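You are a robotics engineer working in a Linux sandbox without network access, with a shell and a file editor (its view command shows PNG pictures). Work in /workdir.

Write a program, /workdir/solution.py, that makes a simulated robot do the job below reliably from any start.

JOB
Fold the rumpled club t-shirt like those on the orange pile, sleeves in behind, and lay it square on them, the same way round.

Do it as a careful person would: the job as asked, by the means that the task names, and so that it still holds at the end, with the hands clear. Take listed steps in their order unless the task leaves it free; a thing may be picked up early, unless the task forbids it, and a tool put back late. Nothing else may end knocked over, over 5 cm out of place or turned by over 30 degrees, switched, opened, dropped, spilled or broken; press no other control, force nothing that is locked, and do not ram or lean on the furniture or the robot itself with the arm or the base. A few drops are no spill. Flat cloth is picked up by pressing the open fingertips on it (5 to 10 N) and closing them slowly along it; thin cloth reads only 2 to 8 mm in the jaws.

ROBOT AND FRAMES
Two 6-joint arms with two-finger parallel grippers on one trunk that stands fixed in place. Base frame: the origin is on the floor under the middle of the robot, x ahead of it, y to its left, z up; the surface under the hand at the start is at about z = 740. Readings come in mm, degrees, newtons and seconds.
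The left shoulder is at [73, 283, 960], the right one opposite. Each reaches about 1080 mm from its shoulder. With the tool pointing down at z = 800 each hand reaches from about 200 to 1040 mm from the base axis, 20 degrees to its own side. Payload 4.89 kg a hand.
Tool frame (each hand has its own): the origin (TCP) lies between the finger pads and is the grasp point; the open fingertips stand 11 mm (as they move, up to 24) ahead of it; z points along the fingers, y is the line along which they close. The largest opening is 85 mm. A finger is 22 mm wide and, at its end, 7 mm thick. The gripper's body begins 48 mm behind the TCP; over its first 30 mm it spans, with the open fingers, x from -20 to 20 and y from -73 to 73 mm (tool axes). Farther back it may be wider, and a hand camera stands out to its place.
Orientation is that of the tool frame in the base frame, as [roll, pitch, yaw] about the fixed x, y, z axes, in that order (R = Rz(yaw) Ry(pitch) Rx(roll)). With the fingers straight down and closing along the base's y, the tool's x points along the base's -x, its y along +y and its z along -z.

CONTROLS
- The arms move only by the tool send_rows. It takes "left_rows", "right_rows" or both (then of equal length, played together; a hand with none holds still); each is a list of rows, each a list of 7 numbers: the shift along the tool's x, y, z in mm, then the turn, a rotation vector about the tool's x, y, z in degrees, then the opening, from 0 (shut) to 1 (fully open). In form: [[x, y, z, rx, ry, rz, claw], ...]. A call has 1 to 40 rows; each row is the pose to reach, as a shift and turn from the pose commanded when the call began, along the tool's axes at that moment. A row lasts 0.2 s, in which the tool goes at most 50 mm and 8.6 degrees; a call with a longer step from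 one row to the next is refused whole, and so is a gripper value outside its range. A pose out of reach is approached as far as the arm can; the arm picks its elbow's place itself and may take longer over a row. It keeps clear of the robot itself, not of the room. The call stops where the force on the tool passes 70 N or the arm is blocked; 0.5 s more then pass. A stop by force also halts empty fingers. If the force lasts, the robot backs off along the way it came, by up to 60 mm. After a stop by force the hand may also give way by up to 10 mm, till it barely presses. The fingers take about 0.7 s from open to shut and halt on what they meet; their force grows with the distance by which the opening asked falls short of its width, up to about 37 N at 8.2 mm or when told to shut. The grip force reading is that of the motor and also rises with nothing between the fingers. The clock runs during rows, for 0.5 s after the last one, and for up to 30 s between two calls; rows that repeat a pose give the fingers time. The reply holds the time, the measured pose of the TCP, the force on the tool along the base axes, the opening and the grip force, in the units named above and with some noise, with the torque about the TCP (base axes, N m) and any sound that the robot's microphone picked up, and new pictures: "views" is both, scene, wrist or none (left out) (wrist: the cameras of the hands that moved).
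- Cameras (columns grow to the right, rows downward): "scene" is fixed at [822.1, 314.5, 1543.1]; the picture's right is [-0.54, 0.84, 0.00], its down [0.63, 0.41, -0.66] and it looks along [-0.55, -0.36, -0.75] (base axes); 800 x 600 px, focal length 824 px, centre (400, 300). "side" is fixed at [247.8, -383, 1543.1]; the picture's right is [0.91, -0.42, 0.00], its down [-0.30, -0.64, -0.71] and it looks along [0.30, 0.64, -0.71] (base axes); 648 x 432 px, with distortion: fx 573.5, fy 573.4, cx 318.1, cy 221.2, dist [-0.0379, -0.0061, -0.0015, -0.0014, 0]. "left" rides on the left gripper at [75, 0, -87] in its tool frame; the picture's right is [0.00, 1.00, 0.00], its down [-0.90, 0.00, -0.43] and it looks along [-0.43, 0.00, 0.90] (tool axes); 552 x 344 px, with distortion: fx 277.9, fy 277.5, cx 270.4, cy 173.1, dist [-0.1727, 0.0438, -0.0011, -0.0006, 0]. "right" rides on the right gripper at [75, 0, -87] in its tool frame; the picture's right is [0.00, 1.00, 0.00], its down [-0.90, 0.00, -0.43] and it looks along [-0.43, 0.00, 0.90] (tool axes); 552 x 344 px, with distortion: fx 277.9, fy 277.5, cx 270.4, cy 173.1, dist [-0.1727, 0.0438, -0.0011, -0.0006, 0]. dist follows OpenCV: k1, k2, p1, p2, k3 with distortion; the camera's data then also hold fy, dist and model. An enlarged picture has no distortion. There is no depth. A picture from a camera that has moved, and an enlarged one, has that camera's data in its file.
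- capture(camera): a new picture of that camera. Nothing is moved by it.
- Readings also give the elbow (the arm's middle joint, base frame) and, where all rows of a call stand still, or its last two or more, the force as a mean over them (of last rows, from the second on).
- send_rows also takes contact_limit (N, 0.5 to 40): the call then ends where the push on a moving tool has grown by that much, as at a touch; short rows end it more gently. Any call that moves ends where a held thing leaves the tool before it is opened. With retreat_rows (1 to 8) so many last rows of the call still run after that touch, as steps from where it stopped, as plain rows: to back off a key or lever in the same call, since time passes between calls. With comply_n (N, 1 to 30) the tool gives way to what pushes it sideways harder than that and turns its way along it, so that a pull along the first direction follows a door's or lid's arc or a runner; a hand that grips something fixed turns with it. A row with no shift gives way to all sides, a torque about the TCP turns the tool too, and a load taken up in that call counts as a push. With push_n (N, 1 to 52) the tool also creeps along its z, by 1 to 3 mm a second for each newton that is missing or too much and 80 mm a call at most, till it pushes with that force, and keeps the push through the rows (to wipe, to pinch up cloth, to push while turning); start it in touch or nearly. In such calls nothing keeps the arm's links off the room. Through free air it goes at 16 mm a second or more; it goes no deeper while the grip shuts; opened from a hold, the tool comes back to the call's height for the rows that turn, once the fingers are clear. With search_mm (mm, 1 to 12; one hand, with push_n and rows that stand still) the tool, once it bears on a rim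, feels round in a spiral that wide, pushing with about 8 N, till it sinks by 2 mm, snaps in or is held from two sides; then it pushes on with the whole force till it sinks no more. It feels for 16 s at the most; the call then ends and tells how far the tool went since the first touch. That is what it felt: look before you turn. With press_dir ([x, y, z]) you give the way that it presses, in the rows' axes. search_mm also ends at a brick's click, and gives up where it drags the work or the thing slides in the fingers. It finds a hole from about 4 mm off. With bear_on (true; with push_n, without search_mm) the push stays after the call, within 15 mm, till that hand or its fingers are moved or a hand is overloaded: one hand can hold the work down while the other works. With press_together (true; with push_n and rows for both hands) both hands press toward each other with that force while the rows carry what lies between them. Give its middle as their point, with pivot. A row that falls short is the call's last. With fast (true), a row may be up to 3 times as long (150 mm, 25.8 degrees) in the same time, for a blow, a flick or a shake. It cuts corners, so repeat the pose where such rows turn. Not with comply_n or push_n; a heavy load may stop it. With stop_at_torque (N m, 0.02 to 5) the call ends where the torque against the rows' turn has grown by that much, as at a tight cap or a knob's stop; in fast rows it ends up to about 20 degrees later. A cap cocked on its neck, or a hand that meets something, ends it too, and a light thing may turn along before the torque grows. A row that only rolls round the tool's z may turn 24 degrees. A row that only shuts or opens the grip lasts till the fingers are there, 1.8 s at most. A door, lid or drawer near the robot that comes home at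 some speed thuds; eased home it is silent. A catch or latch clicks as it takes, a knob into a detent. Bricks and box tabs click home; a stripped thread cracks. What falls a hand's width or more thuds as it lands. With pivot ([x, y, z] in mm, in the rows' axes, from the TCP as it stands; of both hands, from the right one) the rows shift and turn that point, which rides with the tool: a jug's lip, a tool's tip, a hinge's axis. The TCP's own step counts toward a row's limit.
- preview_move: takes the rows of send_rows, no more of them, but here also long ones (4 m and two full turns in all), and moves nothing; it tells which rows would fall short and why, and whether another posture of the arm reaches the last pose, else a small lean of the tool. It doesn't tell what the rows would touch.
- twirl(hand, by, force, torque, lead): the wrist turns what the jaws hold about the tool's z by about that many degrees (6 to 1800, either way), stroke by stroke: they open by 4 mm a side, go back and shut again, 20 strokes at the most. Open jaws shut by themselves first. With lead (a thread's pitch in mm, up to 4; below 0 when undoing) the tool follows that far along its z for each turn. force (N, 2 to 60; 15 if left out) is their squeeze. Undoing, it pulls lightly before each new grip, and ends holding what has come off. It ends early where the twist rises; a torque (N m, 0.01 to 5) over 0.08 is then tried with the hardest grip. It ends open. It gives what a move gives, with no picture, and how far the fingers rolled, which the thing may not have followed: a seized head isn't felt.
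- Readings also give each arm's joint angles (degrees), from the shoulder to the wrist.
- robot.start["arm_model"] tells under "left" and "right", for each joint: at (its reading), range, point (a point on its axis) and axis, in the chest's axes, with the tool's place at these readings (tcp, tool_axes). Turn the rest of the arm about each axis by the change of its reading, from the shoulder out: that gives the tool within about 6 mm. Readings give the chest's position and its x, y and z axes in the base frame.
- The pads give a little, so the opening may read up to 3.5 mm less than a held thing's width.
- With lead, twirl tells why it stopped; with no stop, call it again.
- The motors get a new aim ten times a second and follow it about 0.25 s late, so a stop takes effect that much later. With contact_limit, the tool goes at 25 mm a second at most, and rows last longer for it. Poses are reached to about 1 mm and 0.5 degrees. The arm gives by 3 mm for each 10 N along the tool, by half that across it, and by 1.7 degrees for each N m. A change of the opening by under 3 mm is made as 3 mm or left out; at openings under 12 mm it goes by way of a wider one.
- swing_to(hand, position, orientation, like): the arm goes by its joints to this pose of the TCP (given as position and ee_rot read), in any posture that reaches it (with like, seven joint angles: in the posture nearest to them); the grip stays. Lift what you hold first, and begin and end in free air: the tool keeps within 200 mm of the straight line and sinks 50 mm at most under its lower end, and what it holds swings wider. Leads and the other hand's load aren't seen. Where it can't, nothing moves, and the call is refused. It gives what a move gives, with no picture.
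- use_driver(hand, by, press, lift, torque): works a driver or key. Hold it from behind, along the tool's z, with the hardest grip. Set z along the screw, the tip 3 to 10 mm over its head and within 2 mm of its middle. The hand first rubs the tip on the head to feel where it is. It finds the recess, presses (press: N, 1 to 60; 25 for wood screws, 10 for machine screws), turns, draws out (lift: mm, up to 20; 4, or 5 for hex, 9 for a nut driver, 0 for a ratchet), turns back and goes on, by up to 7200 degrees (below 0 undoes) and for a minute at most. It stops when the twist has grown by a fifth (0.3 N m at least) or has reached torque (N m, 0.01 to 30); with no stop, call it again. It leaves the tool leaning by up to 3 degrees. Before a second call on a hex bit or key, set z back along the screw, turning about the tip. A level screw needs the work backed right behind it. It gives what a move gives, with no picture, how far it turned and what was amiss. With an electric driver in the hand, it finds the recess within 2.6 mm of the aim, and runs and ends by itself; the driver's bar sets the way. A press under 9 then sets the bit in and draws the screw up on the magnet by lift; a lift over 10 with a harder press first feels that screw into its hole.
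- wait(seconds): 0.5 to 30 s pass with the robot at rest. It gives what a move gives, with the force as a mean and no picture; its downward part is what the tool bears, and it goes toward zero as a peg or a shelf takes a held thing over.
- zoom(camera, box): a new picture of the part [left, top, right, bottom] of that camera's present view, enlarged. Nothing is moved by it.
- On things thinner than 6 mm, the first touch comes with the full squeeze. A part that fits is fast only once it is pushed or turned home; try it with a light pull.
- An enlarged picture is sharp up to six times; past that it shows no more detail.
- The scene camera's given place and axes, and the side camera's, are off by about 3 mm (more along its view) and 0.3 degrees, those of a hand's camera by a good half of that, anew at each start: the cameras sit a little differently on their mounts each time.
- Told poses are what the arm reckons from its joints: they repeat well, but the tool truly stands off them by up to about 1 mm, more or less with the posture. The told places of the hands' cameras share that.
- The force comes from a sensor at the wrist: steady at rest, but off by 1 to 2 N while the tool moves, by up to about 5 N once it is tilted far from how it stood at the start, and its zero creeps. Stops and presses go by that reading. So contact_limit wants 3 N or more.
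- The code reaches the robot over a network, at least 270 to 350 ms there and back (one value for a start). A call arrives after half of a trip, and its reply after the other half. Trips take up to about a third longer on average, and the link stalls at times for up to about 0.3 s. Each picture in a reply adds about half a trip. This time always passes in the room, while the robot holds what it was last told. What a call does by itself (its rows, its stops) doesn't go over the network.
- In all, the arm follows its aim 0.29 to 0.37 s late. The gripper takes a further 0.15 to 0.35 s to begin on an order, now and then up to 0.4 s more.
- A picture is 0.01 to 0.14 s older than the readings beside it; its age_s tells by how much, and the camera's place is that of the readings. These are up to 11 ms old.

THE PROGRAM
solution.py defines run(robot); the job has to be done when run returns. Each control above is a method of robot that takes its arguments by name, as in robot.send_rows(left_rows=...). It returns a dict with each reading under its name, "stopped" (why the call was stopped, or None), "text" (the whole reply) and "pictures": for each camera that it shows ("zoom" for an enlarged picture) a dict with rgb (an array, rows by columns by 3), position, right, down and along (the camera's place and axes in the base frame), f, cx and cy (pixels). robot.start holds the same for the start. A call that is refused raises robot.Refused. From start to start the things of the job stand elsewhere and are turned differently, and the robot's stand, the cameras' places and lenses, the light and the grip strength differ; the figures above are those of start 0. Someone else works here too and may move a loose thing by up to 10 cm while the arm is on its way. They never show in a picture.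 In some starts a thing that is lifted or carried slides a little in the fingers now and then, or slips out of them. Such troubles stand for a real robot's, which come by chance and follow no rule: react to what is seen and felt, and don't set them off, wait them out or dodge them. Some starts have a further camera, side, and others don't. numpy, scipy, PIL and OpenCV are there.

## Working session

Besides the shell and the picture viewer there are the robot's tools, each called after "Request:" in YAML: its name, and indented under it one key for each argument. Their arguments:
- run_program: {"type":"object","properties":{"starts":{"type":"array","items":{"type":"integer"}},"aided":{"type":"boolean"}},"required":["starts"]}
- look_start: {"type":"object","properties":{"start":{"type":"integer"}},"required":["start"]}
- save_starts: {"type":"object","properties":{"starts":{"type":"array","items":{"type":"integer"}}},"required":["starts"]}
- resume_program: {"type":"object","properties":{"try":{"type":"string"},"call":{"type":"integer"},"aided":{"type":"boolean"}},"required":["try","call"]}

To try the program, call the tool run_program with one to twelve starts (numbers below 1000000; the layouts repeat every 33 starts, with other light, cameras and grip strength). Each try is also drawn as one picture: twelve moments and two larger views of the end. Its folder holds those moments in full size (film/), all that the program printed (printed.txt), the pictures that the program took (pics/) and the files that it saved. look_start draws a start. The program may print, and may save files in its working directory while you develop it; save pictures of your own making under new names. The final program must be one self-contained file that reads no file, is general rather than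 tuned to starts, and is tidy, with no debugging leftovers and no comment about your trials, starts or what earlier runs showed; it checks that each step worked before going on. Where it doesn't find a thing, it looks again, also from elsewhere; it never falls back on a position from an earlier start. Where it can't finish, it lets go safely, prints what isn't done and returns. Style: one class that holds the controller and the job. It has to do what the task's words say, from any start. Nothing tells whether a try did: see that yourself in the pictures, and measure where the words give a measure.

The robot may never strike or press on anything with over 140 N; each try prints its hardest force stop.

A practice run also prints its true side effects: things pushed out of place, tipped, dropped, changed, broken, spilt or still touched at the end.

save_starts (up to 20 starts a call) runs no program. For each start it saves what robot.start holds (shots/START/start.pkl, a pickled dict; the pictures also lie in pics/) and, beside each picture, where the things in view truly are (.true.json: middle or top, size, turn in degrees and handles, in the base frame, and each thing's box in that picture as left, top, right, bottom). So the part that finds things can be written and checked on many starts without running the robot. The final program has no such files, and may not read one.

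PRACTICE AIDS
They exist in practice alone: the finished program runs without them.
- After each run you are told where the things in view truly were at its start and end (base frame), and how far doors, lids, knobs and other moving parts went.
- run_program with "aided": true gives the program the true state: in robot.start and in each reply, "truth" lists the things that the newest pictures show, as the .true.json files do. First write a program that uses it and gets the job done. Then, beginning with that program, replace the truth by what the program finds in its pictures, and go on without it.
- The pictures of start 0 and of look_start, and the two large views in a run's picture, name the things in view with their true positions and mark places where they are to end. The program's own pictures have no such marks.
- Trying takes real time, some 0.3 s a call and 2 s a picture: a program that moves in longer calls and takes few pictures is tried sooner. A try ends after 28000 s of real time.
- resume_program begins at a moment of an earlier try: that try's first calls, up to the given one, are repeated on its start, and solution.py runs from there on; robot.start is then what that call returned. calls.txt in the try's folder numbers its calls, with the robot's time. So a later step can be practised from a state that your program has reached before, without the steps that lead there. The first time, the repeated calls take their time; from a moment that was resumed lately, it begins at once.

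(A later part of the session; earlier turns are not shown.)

View /workdir/pics/a.png

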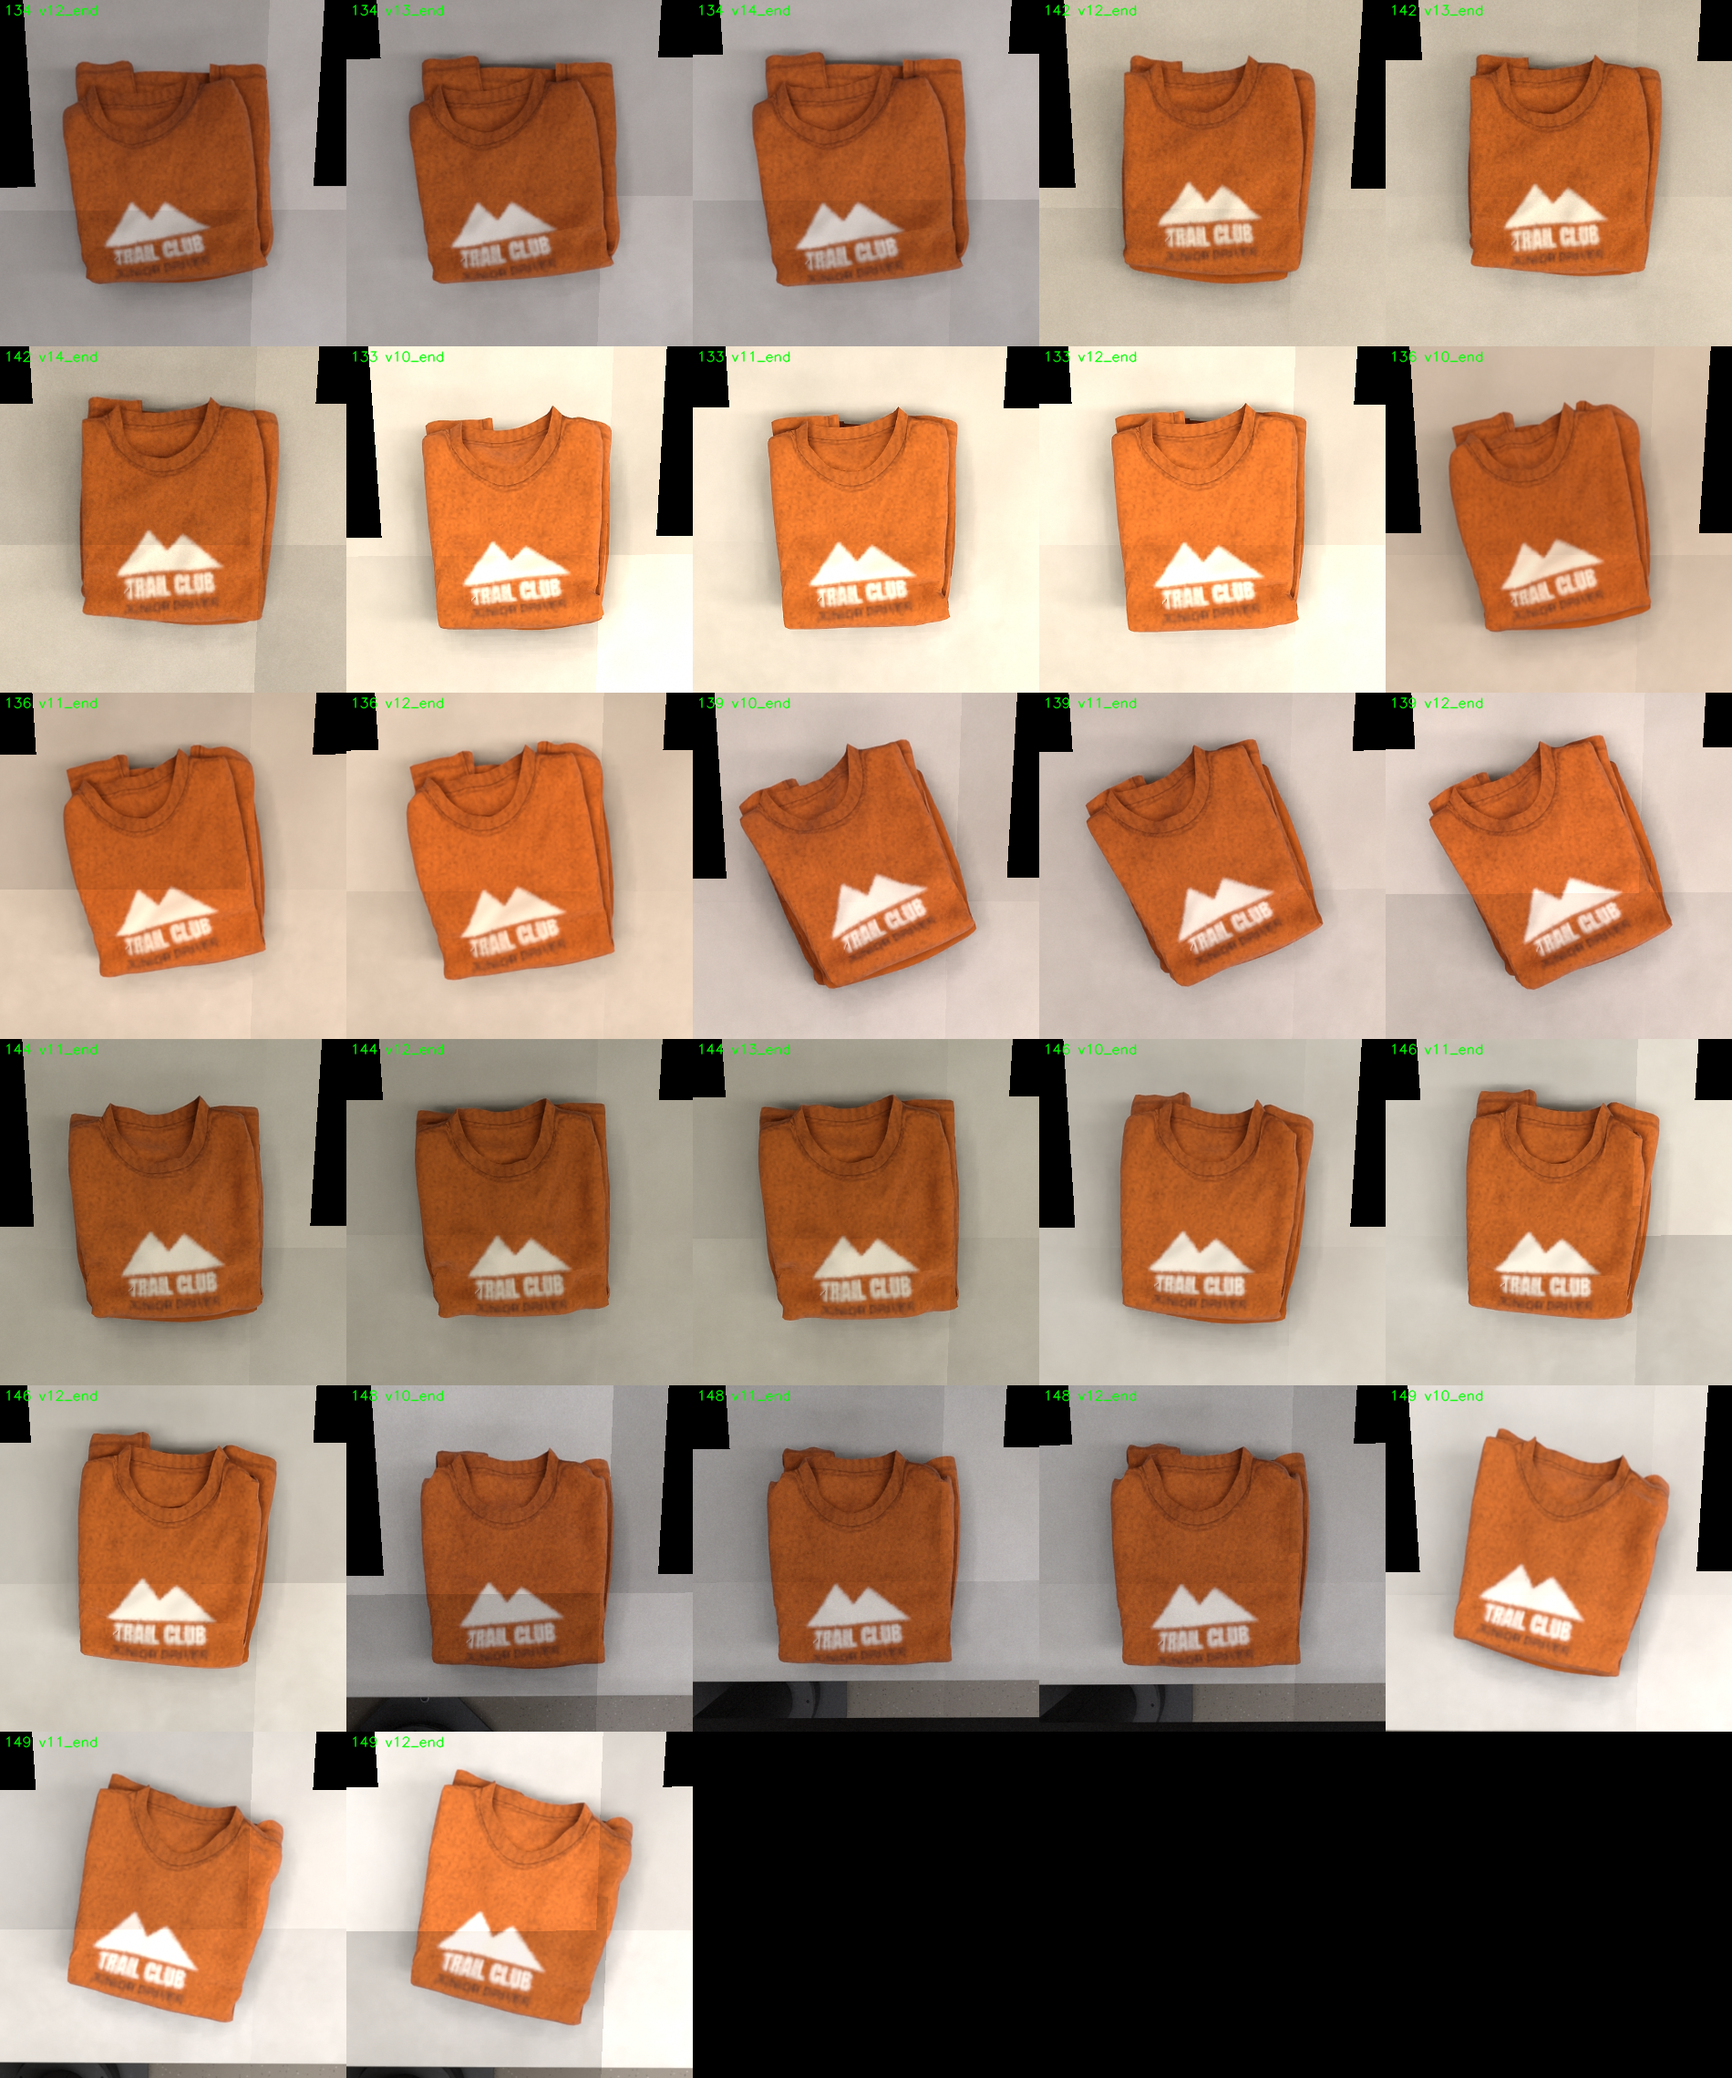

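```bash
cd /workdir/dev; python3 vs.py 019 133,144,146,148 pile 4 450 170 2 ; cp ../pics/a.png ../pics/b.png; python3 vs.py 019 133,144,146,148 shirt 5 380 330 ; cat vs.py
```

```text
import sys
from util import *
import __main__
from types import SimpleNamespace
# vs.py run starts tagfilter cols size crop [idx...]
def load(f):
    d=pickle.load(open(f.replace('.png','.pkl'),'rb')); d['image']=cv2.imread(f)[:,:,::-1]; return d
def crop(d,c,half):
    im=d['image']; o=c-d['corner']; M=np.float32([[0,-1,0],[-1,0,0]])
    # output pixel (u,v): x=c.x+half-v ; y=c.y+half-u ; source (col=y-corner.y,row=x-corner.x)
    M=np.float32([[-1,0,o.imag+half],[0,-1,o.real+half]])
    return cv2.warpAffine(np.ascontiguousarray(im),M,(2*half,2*half),flags=cv2.WARP_INVERSE_MAP|cv2.INTER_LINEAR)
if __name__=='__main__':
    a=sys.argv; ims=[];lab=[]
    for k in a[2].split(','):
        fs=sorted(f for f in glob.glob(f'../runs/{a[1]}_start{k}/v*.png') if any(t in f[-12:] for t in a[3].split(',')))
        if len(a)>7: fs=[fs[int(i)] for i in a[7].split(',') if -len(fs)<=int(i)<len(fs)]
        for f in fs:
            d=load(f); c=d['corner']+d['shape'][0]/2*(1+1j)
            im=crop(d,c,int(a[6])); S=int(a[5])
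            ims.append(cv2.resize(im,(S,S),interpolation=cv2.INTER_AREA if S<im.shape[0] else cv2.INTER_CUBIC)); lab.append(k+' '+os.path.basename(f)[:-4])
    save('../pics/a.png',montage(ims,int(a[4]),lab))
```

View /workdir/pics/b.png

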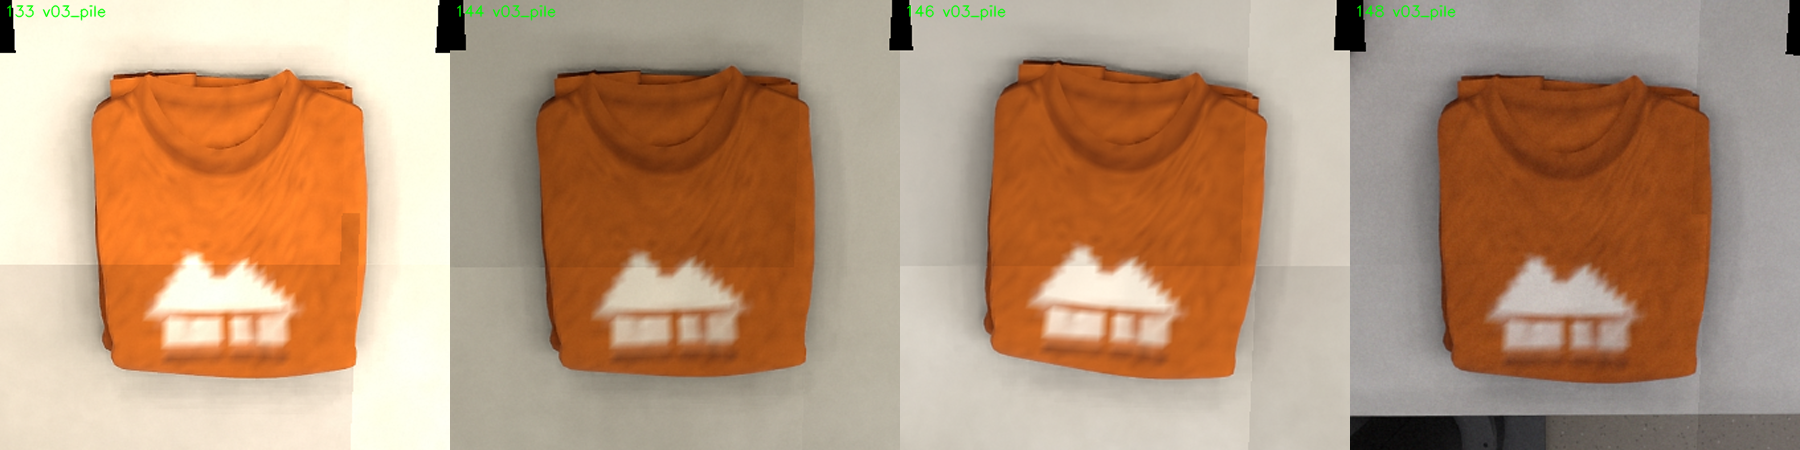

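View /workdir/pics/a.png

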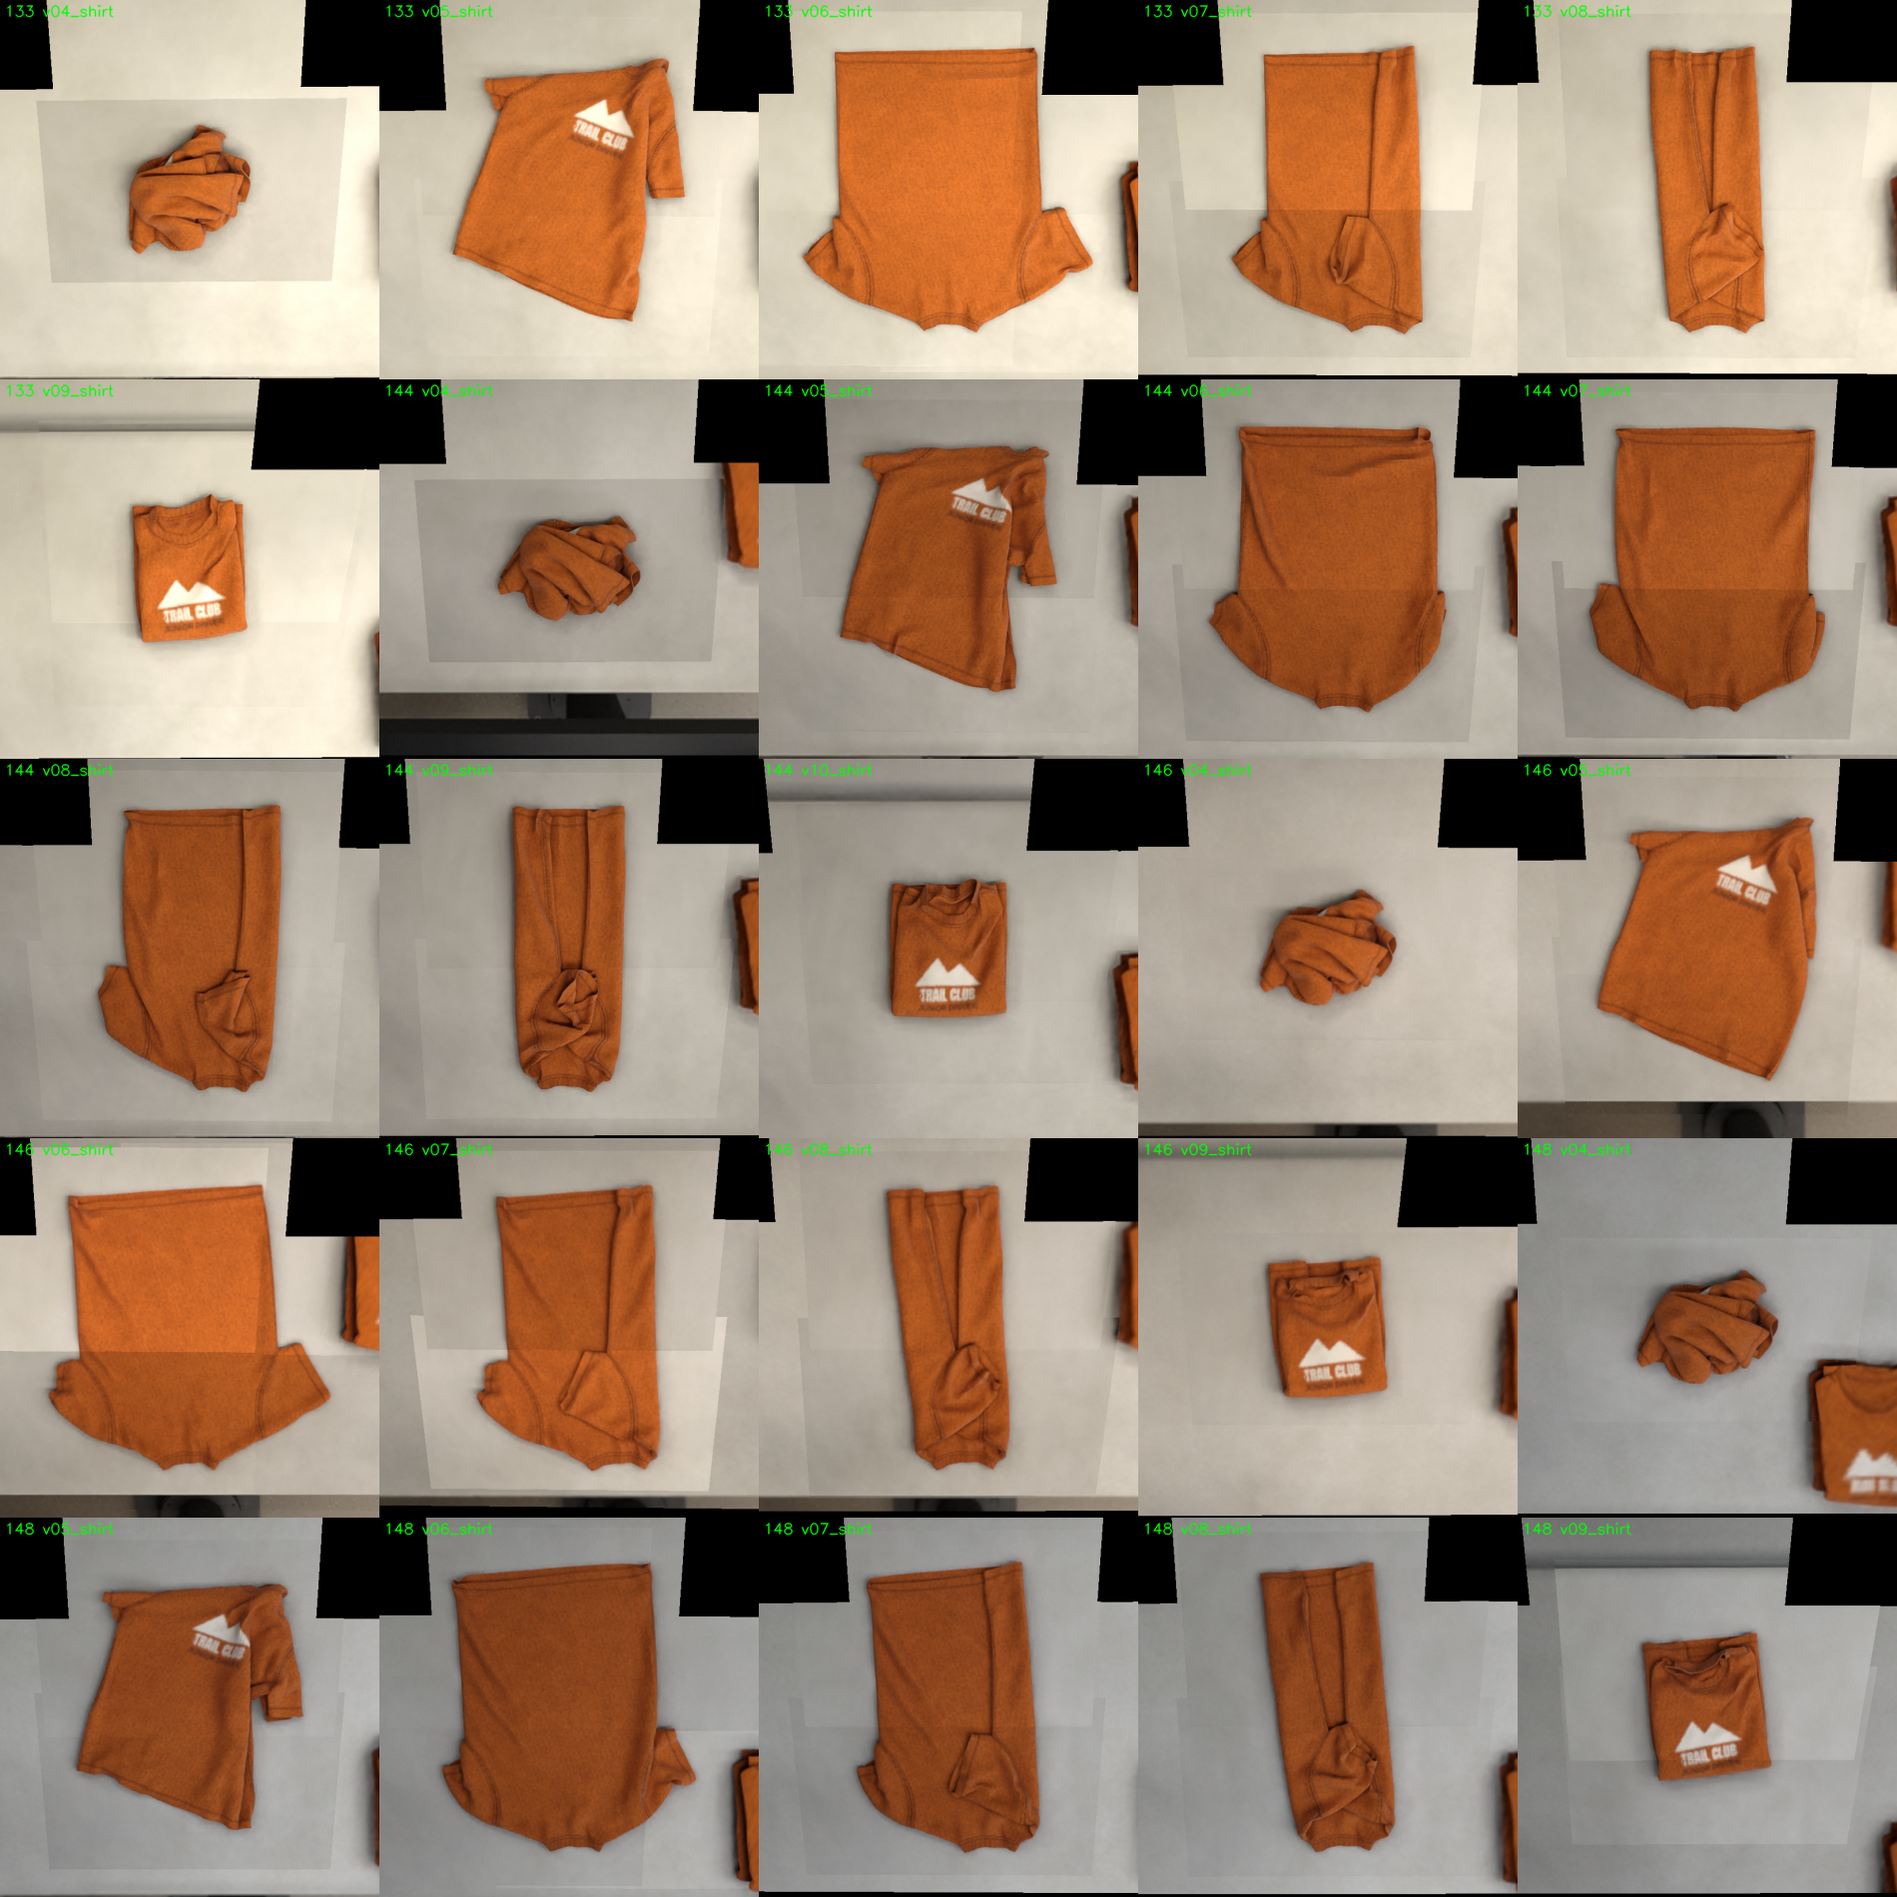

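```bash
cd /workdir/dev; python3 vs.py 019 147 shirt 7 280 380; cp ../pics/a.png ../pics/b.png; python3 vs.py 019 180 shirt 7 280 380; cp ../pics/a.png ../pics/c.png;  python3 vs.py 019 150 shirt 7 280 380
```

```text
(no output)
```

View /workdir/pics/b.png

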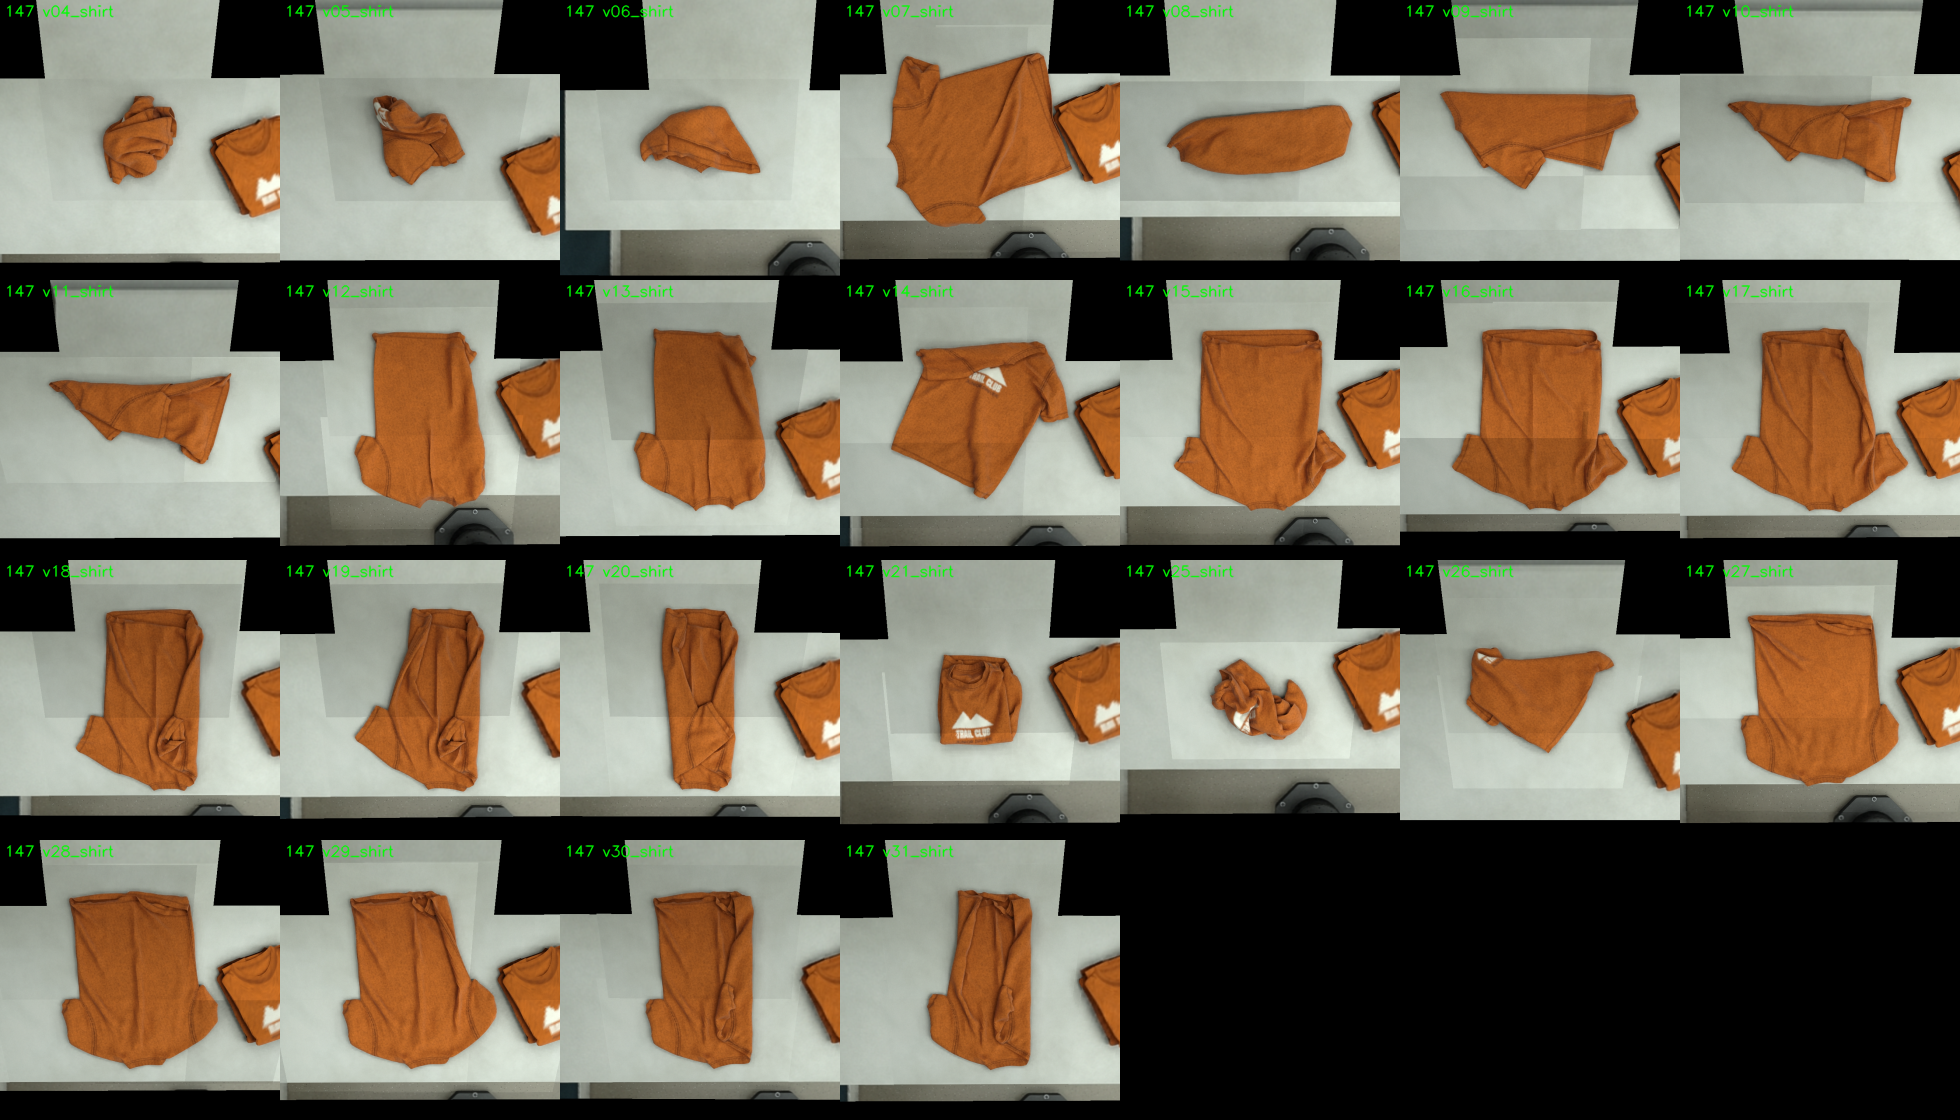

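View /workdir/pics/c.png

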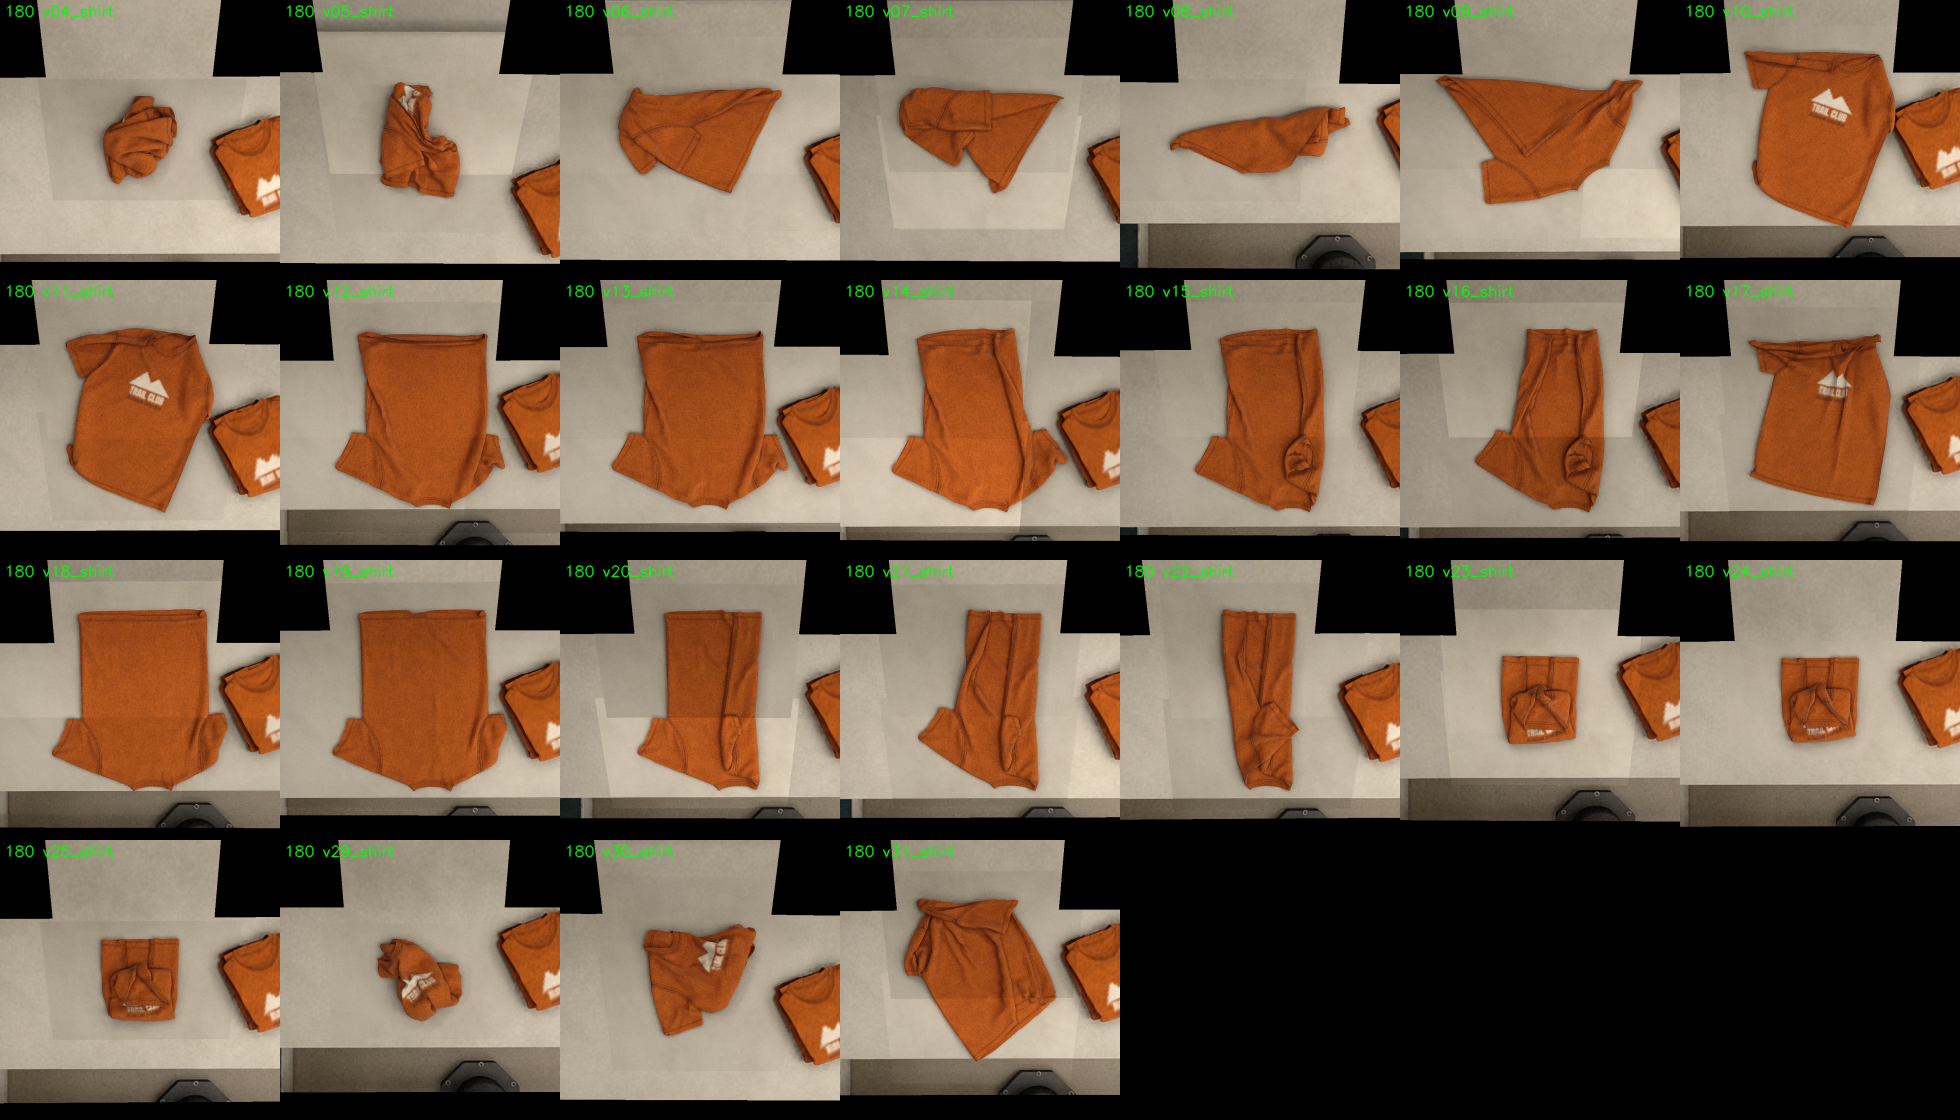

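View /workdir/pics/a.png

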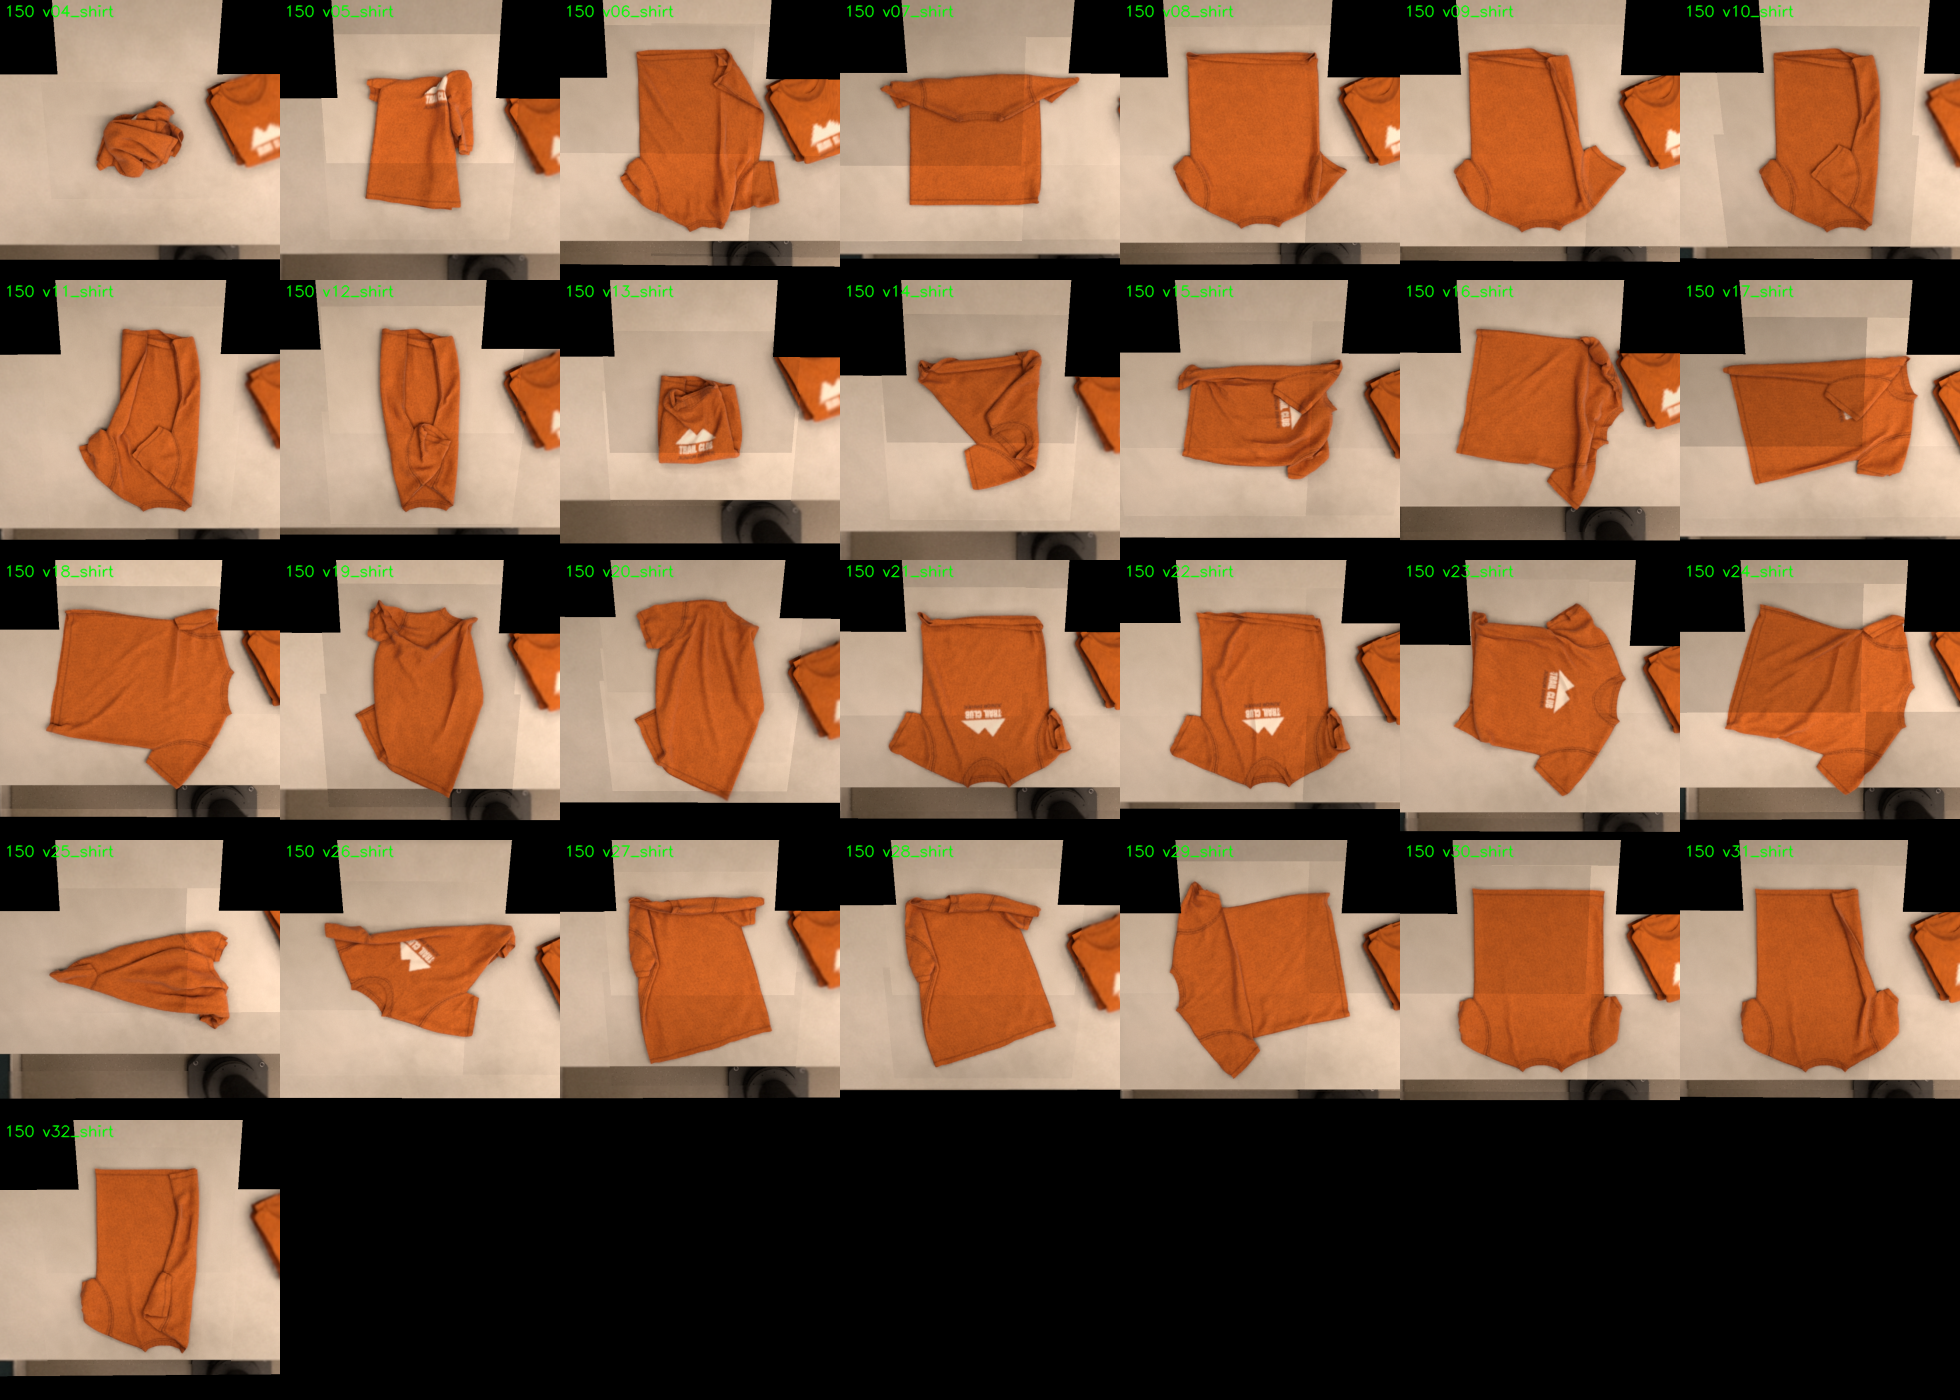

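```bash
cd /workdir/dev; python3 vs.py 019 134 shirt 4 480 300 2,3,4,5,6,7,8; cp ../pics/a.png ../pics/b.png; python3 vs.py 019 150 shirt 3 600 290 4,5,6,7,8,9; grep -A14 "EVENT fold_in_half" ../runs/019_start134/log.txt | cut -c1-260; grep -A14 "EVENT fold_in_half" ../runs/019_start150/log.txt | cut -c1-260;  grep -A14 "EVENT fold_in_half" ../runs/019_start180/log.txt | cut -c1-260
```

```text
[201 239] EVENT fold_in_half
[203 248]   play 12   | l [440, 293, 869, -89, -3, 0] w49.9 g0 F[0, 0, -1] | r [443, 141, 868, 91, -3, 0] w49.5 g0 F[0, 0, 0]
[205 251]   play 2   | l [441, 294, 793, -89, -3, 0] w49.9 g0 F[0, 0, 0] | r [444, 139, 793, 91, -3, 0] w49.5 g0 F[-1, 0, 0]
[206 254]   play 3 {'contact_limit': 14}  | l [441, 294, 739, -89, -3, 0] w50.4 g1 F[-1, 0, 5] | r [444, 141, 739, 91, -3, 0] w49.9 g0 F[-1, -1, 5]
[207 258]   play 10 {'push_n': 6}  | l [465, 294, 744, -89, -3, 0] w4.4 g12 F[-3, 1, 6] | r [467, 141, 743, 91, -3, -1] w4.0 g11 F[-3, 0, 5]
[208 260]   play 2   | r [467, 141, 744, 91, -3, -1] w3.3 g43 F[-1, 0, 3]
[210 262]   play 5   | l [376, 292, 755, -89, -3, 0] w4.0 g11 F[0, 0, -1] | r [378, 139, 755, 91, -3, 0] w3.3 g42 F[0, 0, 0]
[212 267]   play 18   | l [764, 300, 762, -89, 10, 0] w4.0 g11 F[0, 0, 0] | r [767, 145, 762, 91, 3, -5] w3.3 g42 F[0, 0, 1]
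[213 269]   play 4   | l [764, 300, 765, -89, 10, 0] w31.9 g0 F[0, 0, 0] | r [766, 145, 764, 91, 4, -5] w31.9 g0 F[0, 0, 0]
[215 272]   play 4   | l [799, 301, 870, -89, 0, 0] w31.9 g0 F[0, 0, 0] | r [801, 145, 871, 91, -7, -6] w31.9 g0 F[0, -1, 1]
[217 276]   play 13   | l [657, 270, 1265, 0, 8, 0] w85.1 g0 F[0, 0, 0] | r [711, -156, 1130, 0, 14, 0] w85.1 g0 F[0, 0, 0]
[222 276] pile True (681-156j) 5.1 231 205 5427 773.2 [([682.0, -155.0, 771.0], -85.0), ([694.0, -147.0, 750.0], -87.0)]
[226 276] LOOK 11 (48169, True, np.complex128(642.5226338249802+231.9428231720753j)) [{'name': 'orange t-shirt', 'centre': [690.0, 215.0, 752.0], 'top_z': 779.0, 'own_corners': [[817.0, 228.0, 748.0], [810.0, 171.0, 750.0], [683.0, 277.0, 754.0], [676.0, 164.0
[226 276]   body None packet (238, 207, 4) edge 224
[226 276] EVENT stack
[275 334] EVENT fold_in_half
[277 344]   play 13   | l [453, 450, 869, -87, -3, 0] w49.6 g0 F[0, 0, 1] | r [450, 294, 867, 93, -3, 0] w50.0 g0 F[1, 0, 0]
[279 346]   play 2   | l [455, 448, 793, -87, -3, 0] w49.6 g0 F[0, 0, 0] | r [452, 294, 793, 93, -3, 0] w50.0 g0 F[1, 0, 0]
[280 349]   play 3 {'contact_limit': 14} stopped in row 3 (left hand): the force on the tool changed  | l [455, 450, 741, -86, -3, 0] w49.6 g0 F[1, 0, 3] | r [452, 294, 741, 93, -3, 0] w50.0 g1 F[1, -1, 1]
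[281 352]   play 10 {'push_n': 6}  | l [479, 451, 744, -87, -3, 0] w3.7 g7 F[-2, -1, 6] | r [476, 296, 745, 94, -3, 0] w3.7 g32 F[-2, 0, 7]
[282 355]   play 2   | l [478, 451, 745, -87, -3, 0] w2.4 g32 F[0, 0, 1]
[283 355]    preview right hand would fall short: row 10 (row 10: the arm would meet the other arm; short by 7.0 mm and 0.0 degrees; no clear posture reaches the last pose from here; it does with the tool turned by [-11.0, 10.0, -1.0] degrees about the base ax
[285 359]   play 11   | l [269, 438, 756, -86, 14, 11] w2.4 g32 F[1, 0, 0] | r [266, 283, 756, 94, -3, -10] w3.7 g32 F[1, 1, 1]
[287 364]   play 18   | l [617, 459, 763, -86, 10, 1] w2.4 g32 F[0, -1, 2] | r [638, 304, 764, 94, 3, -8] w3.1 g32 F[0, 0, 2]
[288 365]   play 4   | l [617, 460, 766, -86, 10, 1] w32.3 g0 F[0, -1, 0] | r [637, 305, 765, 94, 3, -8] w32.3 g0 F[1, 1, 1]
[290 368]   play 4   | l [651, 460, 871, -86, 0, 0] w32.3 g0 F[0, 0, 0] | r [672, 306, 871, 94, -8, -10] w32.3 g0 F[0, 0, 0]
[292 373]   play 13   | l [594, 377, 1264, 0, 14, 0] w85.3 g0 F[0, 0, 1] | r [686, -48, 1130, 0, 9, 0] w84.7 g0 F[0, 0, 0]
[297 373] pile True (701.6+28.8j) 23.9 227 202 5194 781.6 [([704.0, 29.0, 771.0], -66.0), ([711.0, 37.0, 750.0], -68.0)]
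[301 373] LOOK 13 (48948, True, np.complex128(517.4110397901337+376.20110610090677j)) [{'name': 'orange t-shirt', 'centre': [567.0, 373.0, 755.0], 'top_z': 814.0, 'own_corners': [[684.0, 401.0, 760.0], [649.0, 325.0, 747.0], [556.0, 449.0, 755.0], [544.0, 332.
[301 373]   body None packet (236, 222, 3) edge 101
[563 789] EVENT fold_in_half
[565 799]   play 13   | l [578, 403, 868, -87, -3, 0] w49.8 g0 F[0, 0, 1] | r [588, 249, 868, 94, -3, 0] w49.8 g0 F[-1, 1, -1]
[567 801]   play 2   | l [579, 402, 793, -86, -3, 0] w49.8 g0 F[0, 1, 1] | r [587, 248, 792, 93, -3, 0] w49.8 g0 F[0, 0, 0]
[568 804]   play 3 {'contact_limit': 14}  | l [580, 402, 740, -86, -3, 0] w50.2 g0 F[0, 0, 4] | r [587, 249, 742, 94, -3, -1] w50.2 g2 F[0, -1, 6]
[569 808]   play 10 {'push_n': 6}  | l [604, 403, 743, -86, -3, 0] w4.2 g12 F[-3, 0, 6] | r [611, 250, 744, 93, -3, 0] w4.9 g10 F[-3, 0, 5]
[570 810]   play 2   | r [611, 250, 745, 93, -3, 0] w3.4 g36 F[-1, 0, 2]
[572 814]   play 9   | l [415, 392, 755, -86, -3, 0] w4.2 g12 F[0, 0, 0] | r [423, 237, 755, 93, -3, 0] w3.4 g36 F[0, 1, 0]
[574 819]   play 18   | l [662, 406, 762, -86, 10, 1] w4.2 g12 F[1, -1, 1] | r [673, 255, 763, 94, 4, -6] w3.4 g36 F[0, 1, 2]
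[575 821]   play 4   | l [663, 407, 765, -86, 10, 1] w31.5 g0 F[1, 0, 0] | r [672, 255, 765, 94, 4, -6] w31.5 g0 F[1, 0, 0]
[577 823]   play 4   | l [698, 409, 870, -86, 0, 0] w31.9 g0 F[0, 0, 0] | r [708, 256, 870, 93, -7, -7] w31.5 g0 F[1, 0, 0]
[579 827]   play 13   | l [660, 342, 1266, 0, 10, 0] w85.1 g0 F[1, 0, 0] | r [689, -74, 1131, 0, 10, 0] w85.1 g0 F[-1, 1, 0]
[584 827] pile True (695.1-18.1j) 24.0 227 201 5230 781.9 [([696.0, -17.0, 771.0], -66.0), ([704.0, -8.0, 750.0], -68.0)]
[588 827] LOOK 23 (46661, True, np.complex128(584.737170717329+338.5197086315488j)) [{'name': 'orange t-shirt', 'centre': [652.0, 325.0, 757.0], 'top_z': 821.0, 'own_corners': [[788.0, 372.0, 757.0], [787.0, 294.0, 750.0], [665.0, 329.0, 758.0], [662.0, 261.0,
[588 827]   body None packet (237, 202, 6) edge 96
[588 827] EVENT stack
```

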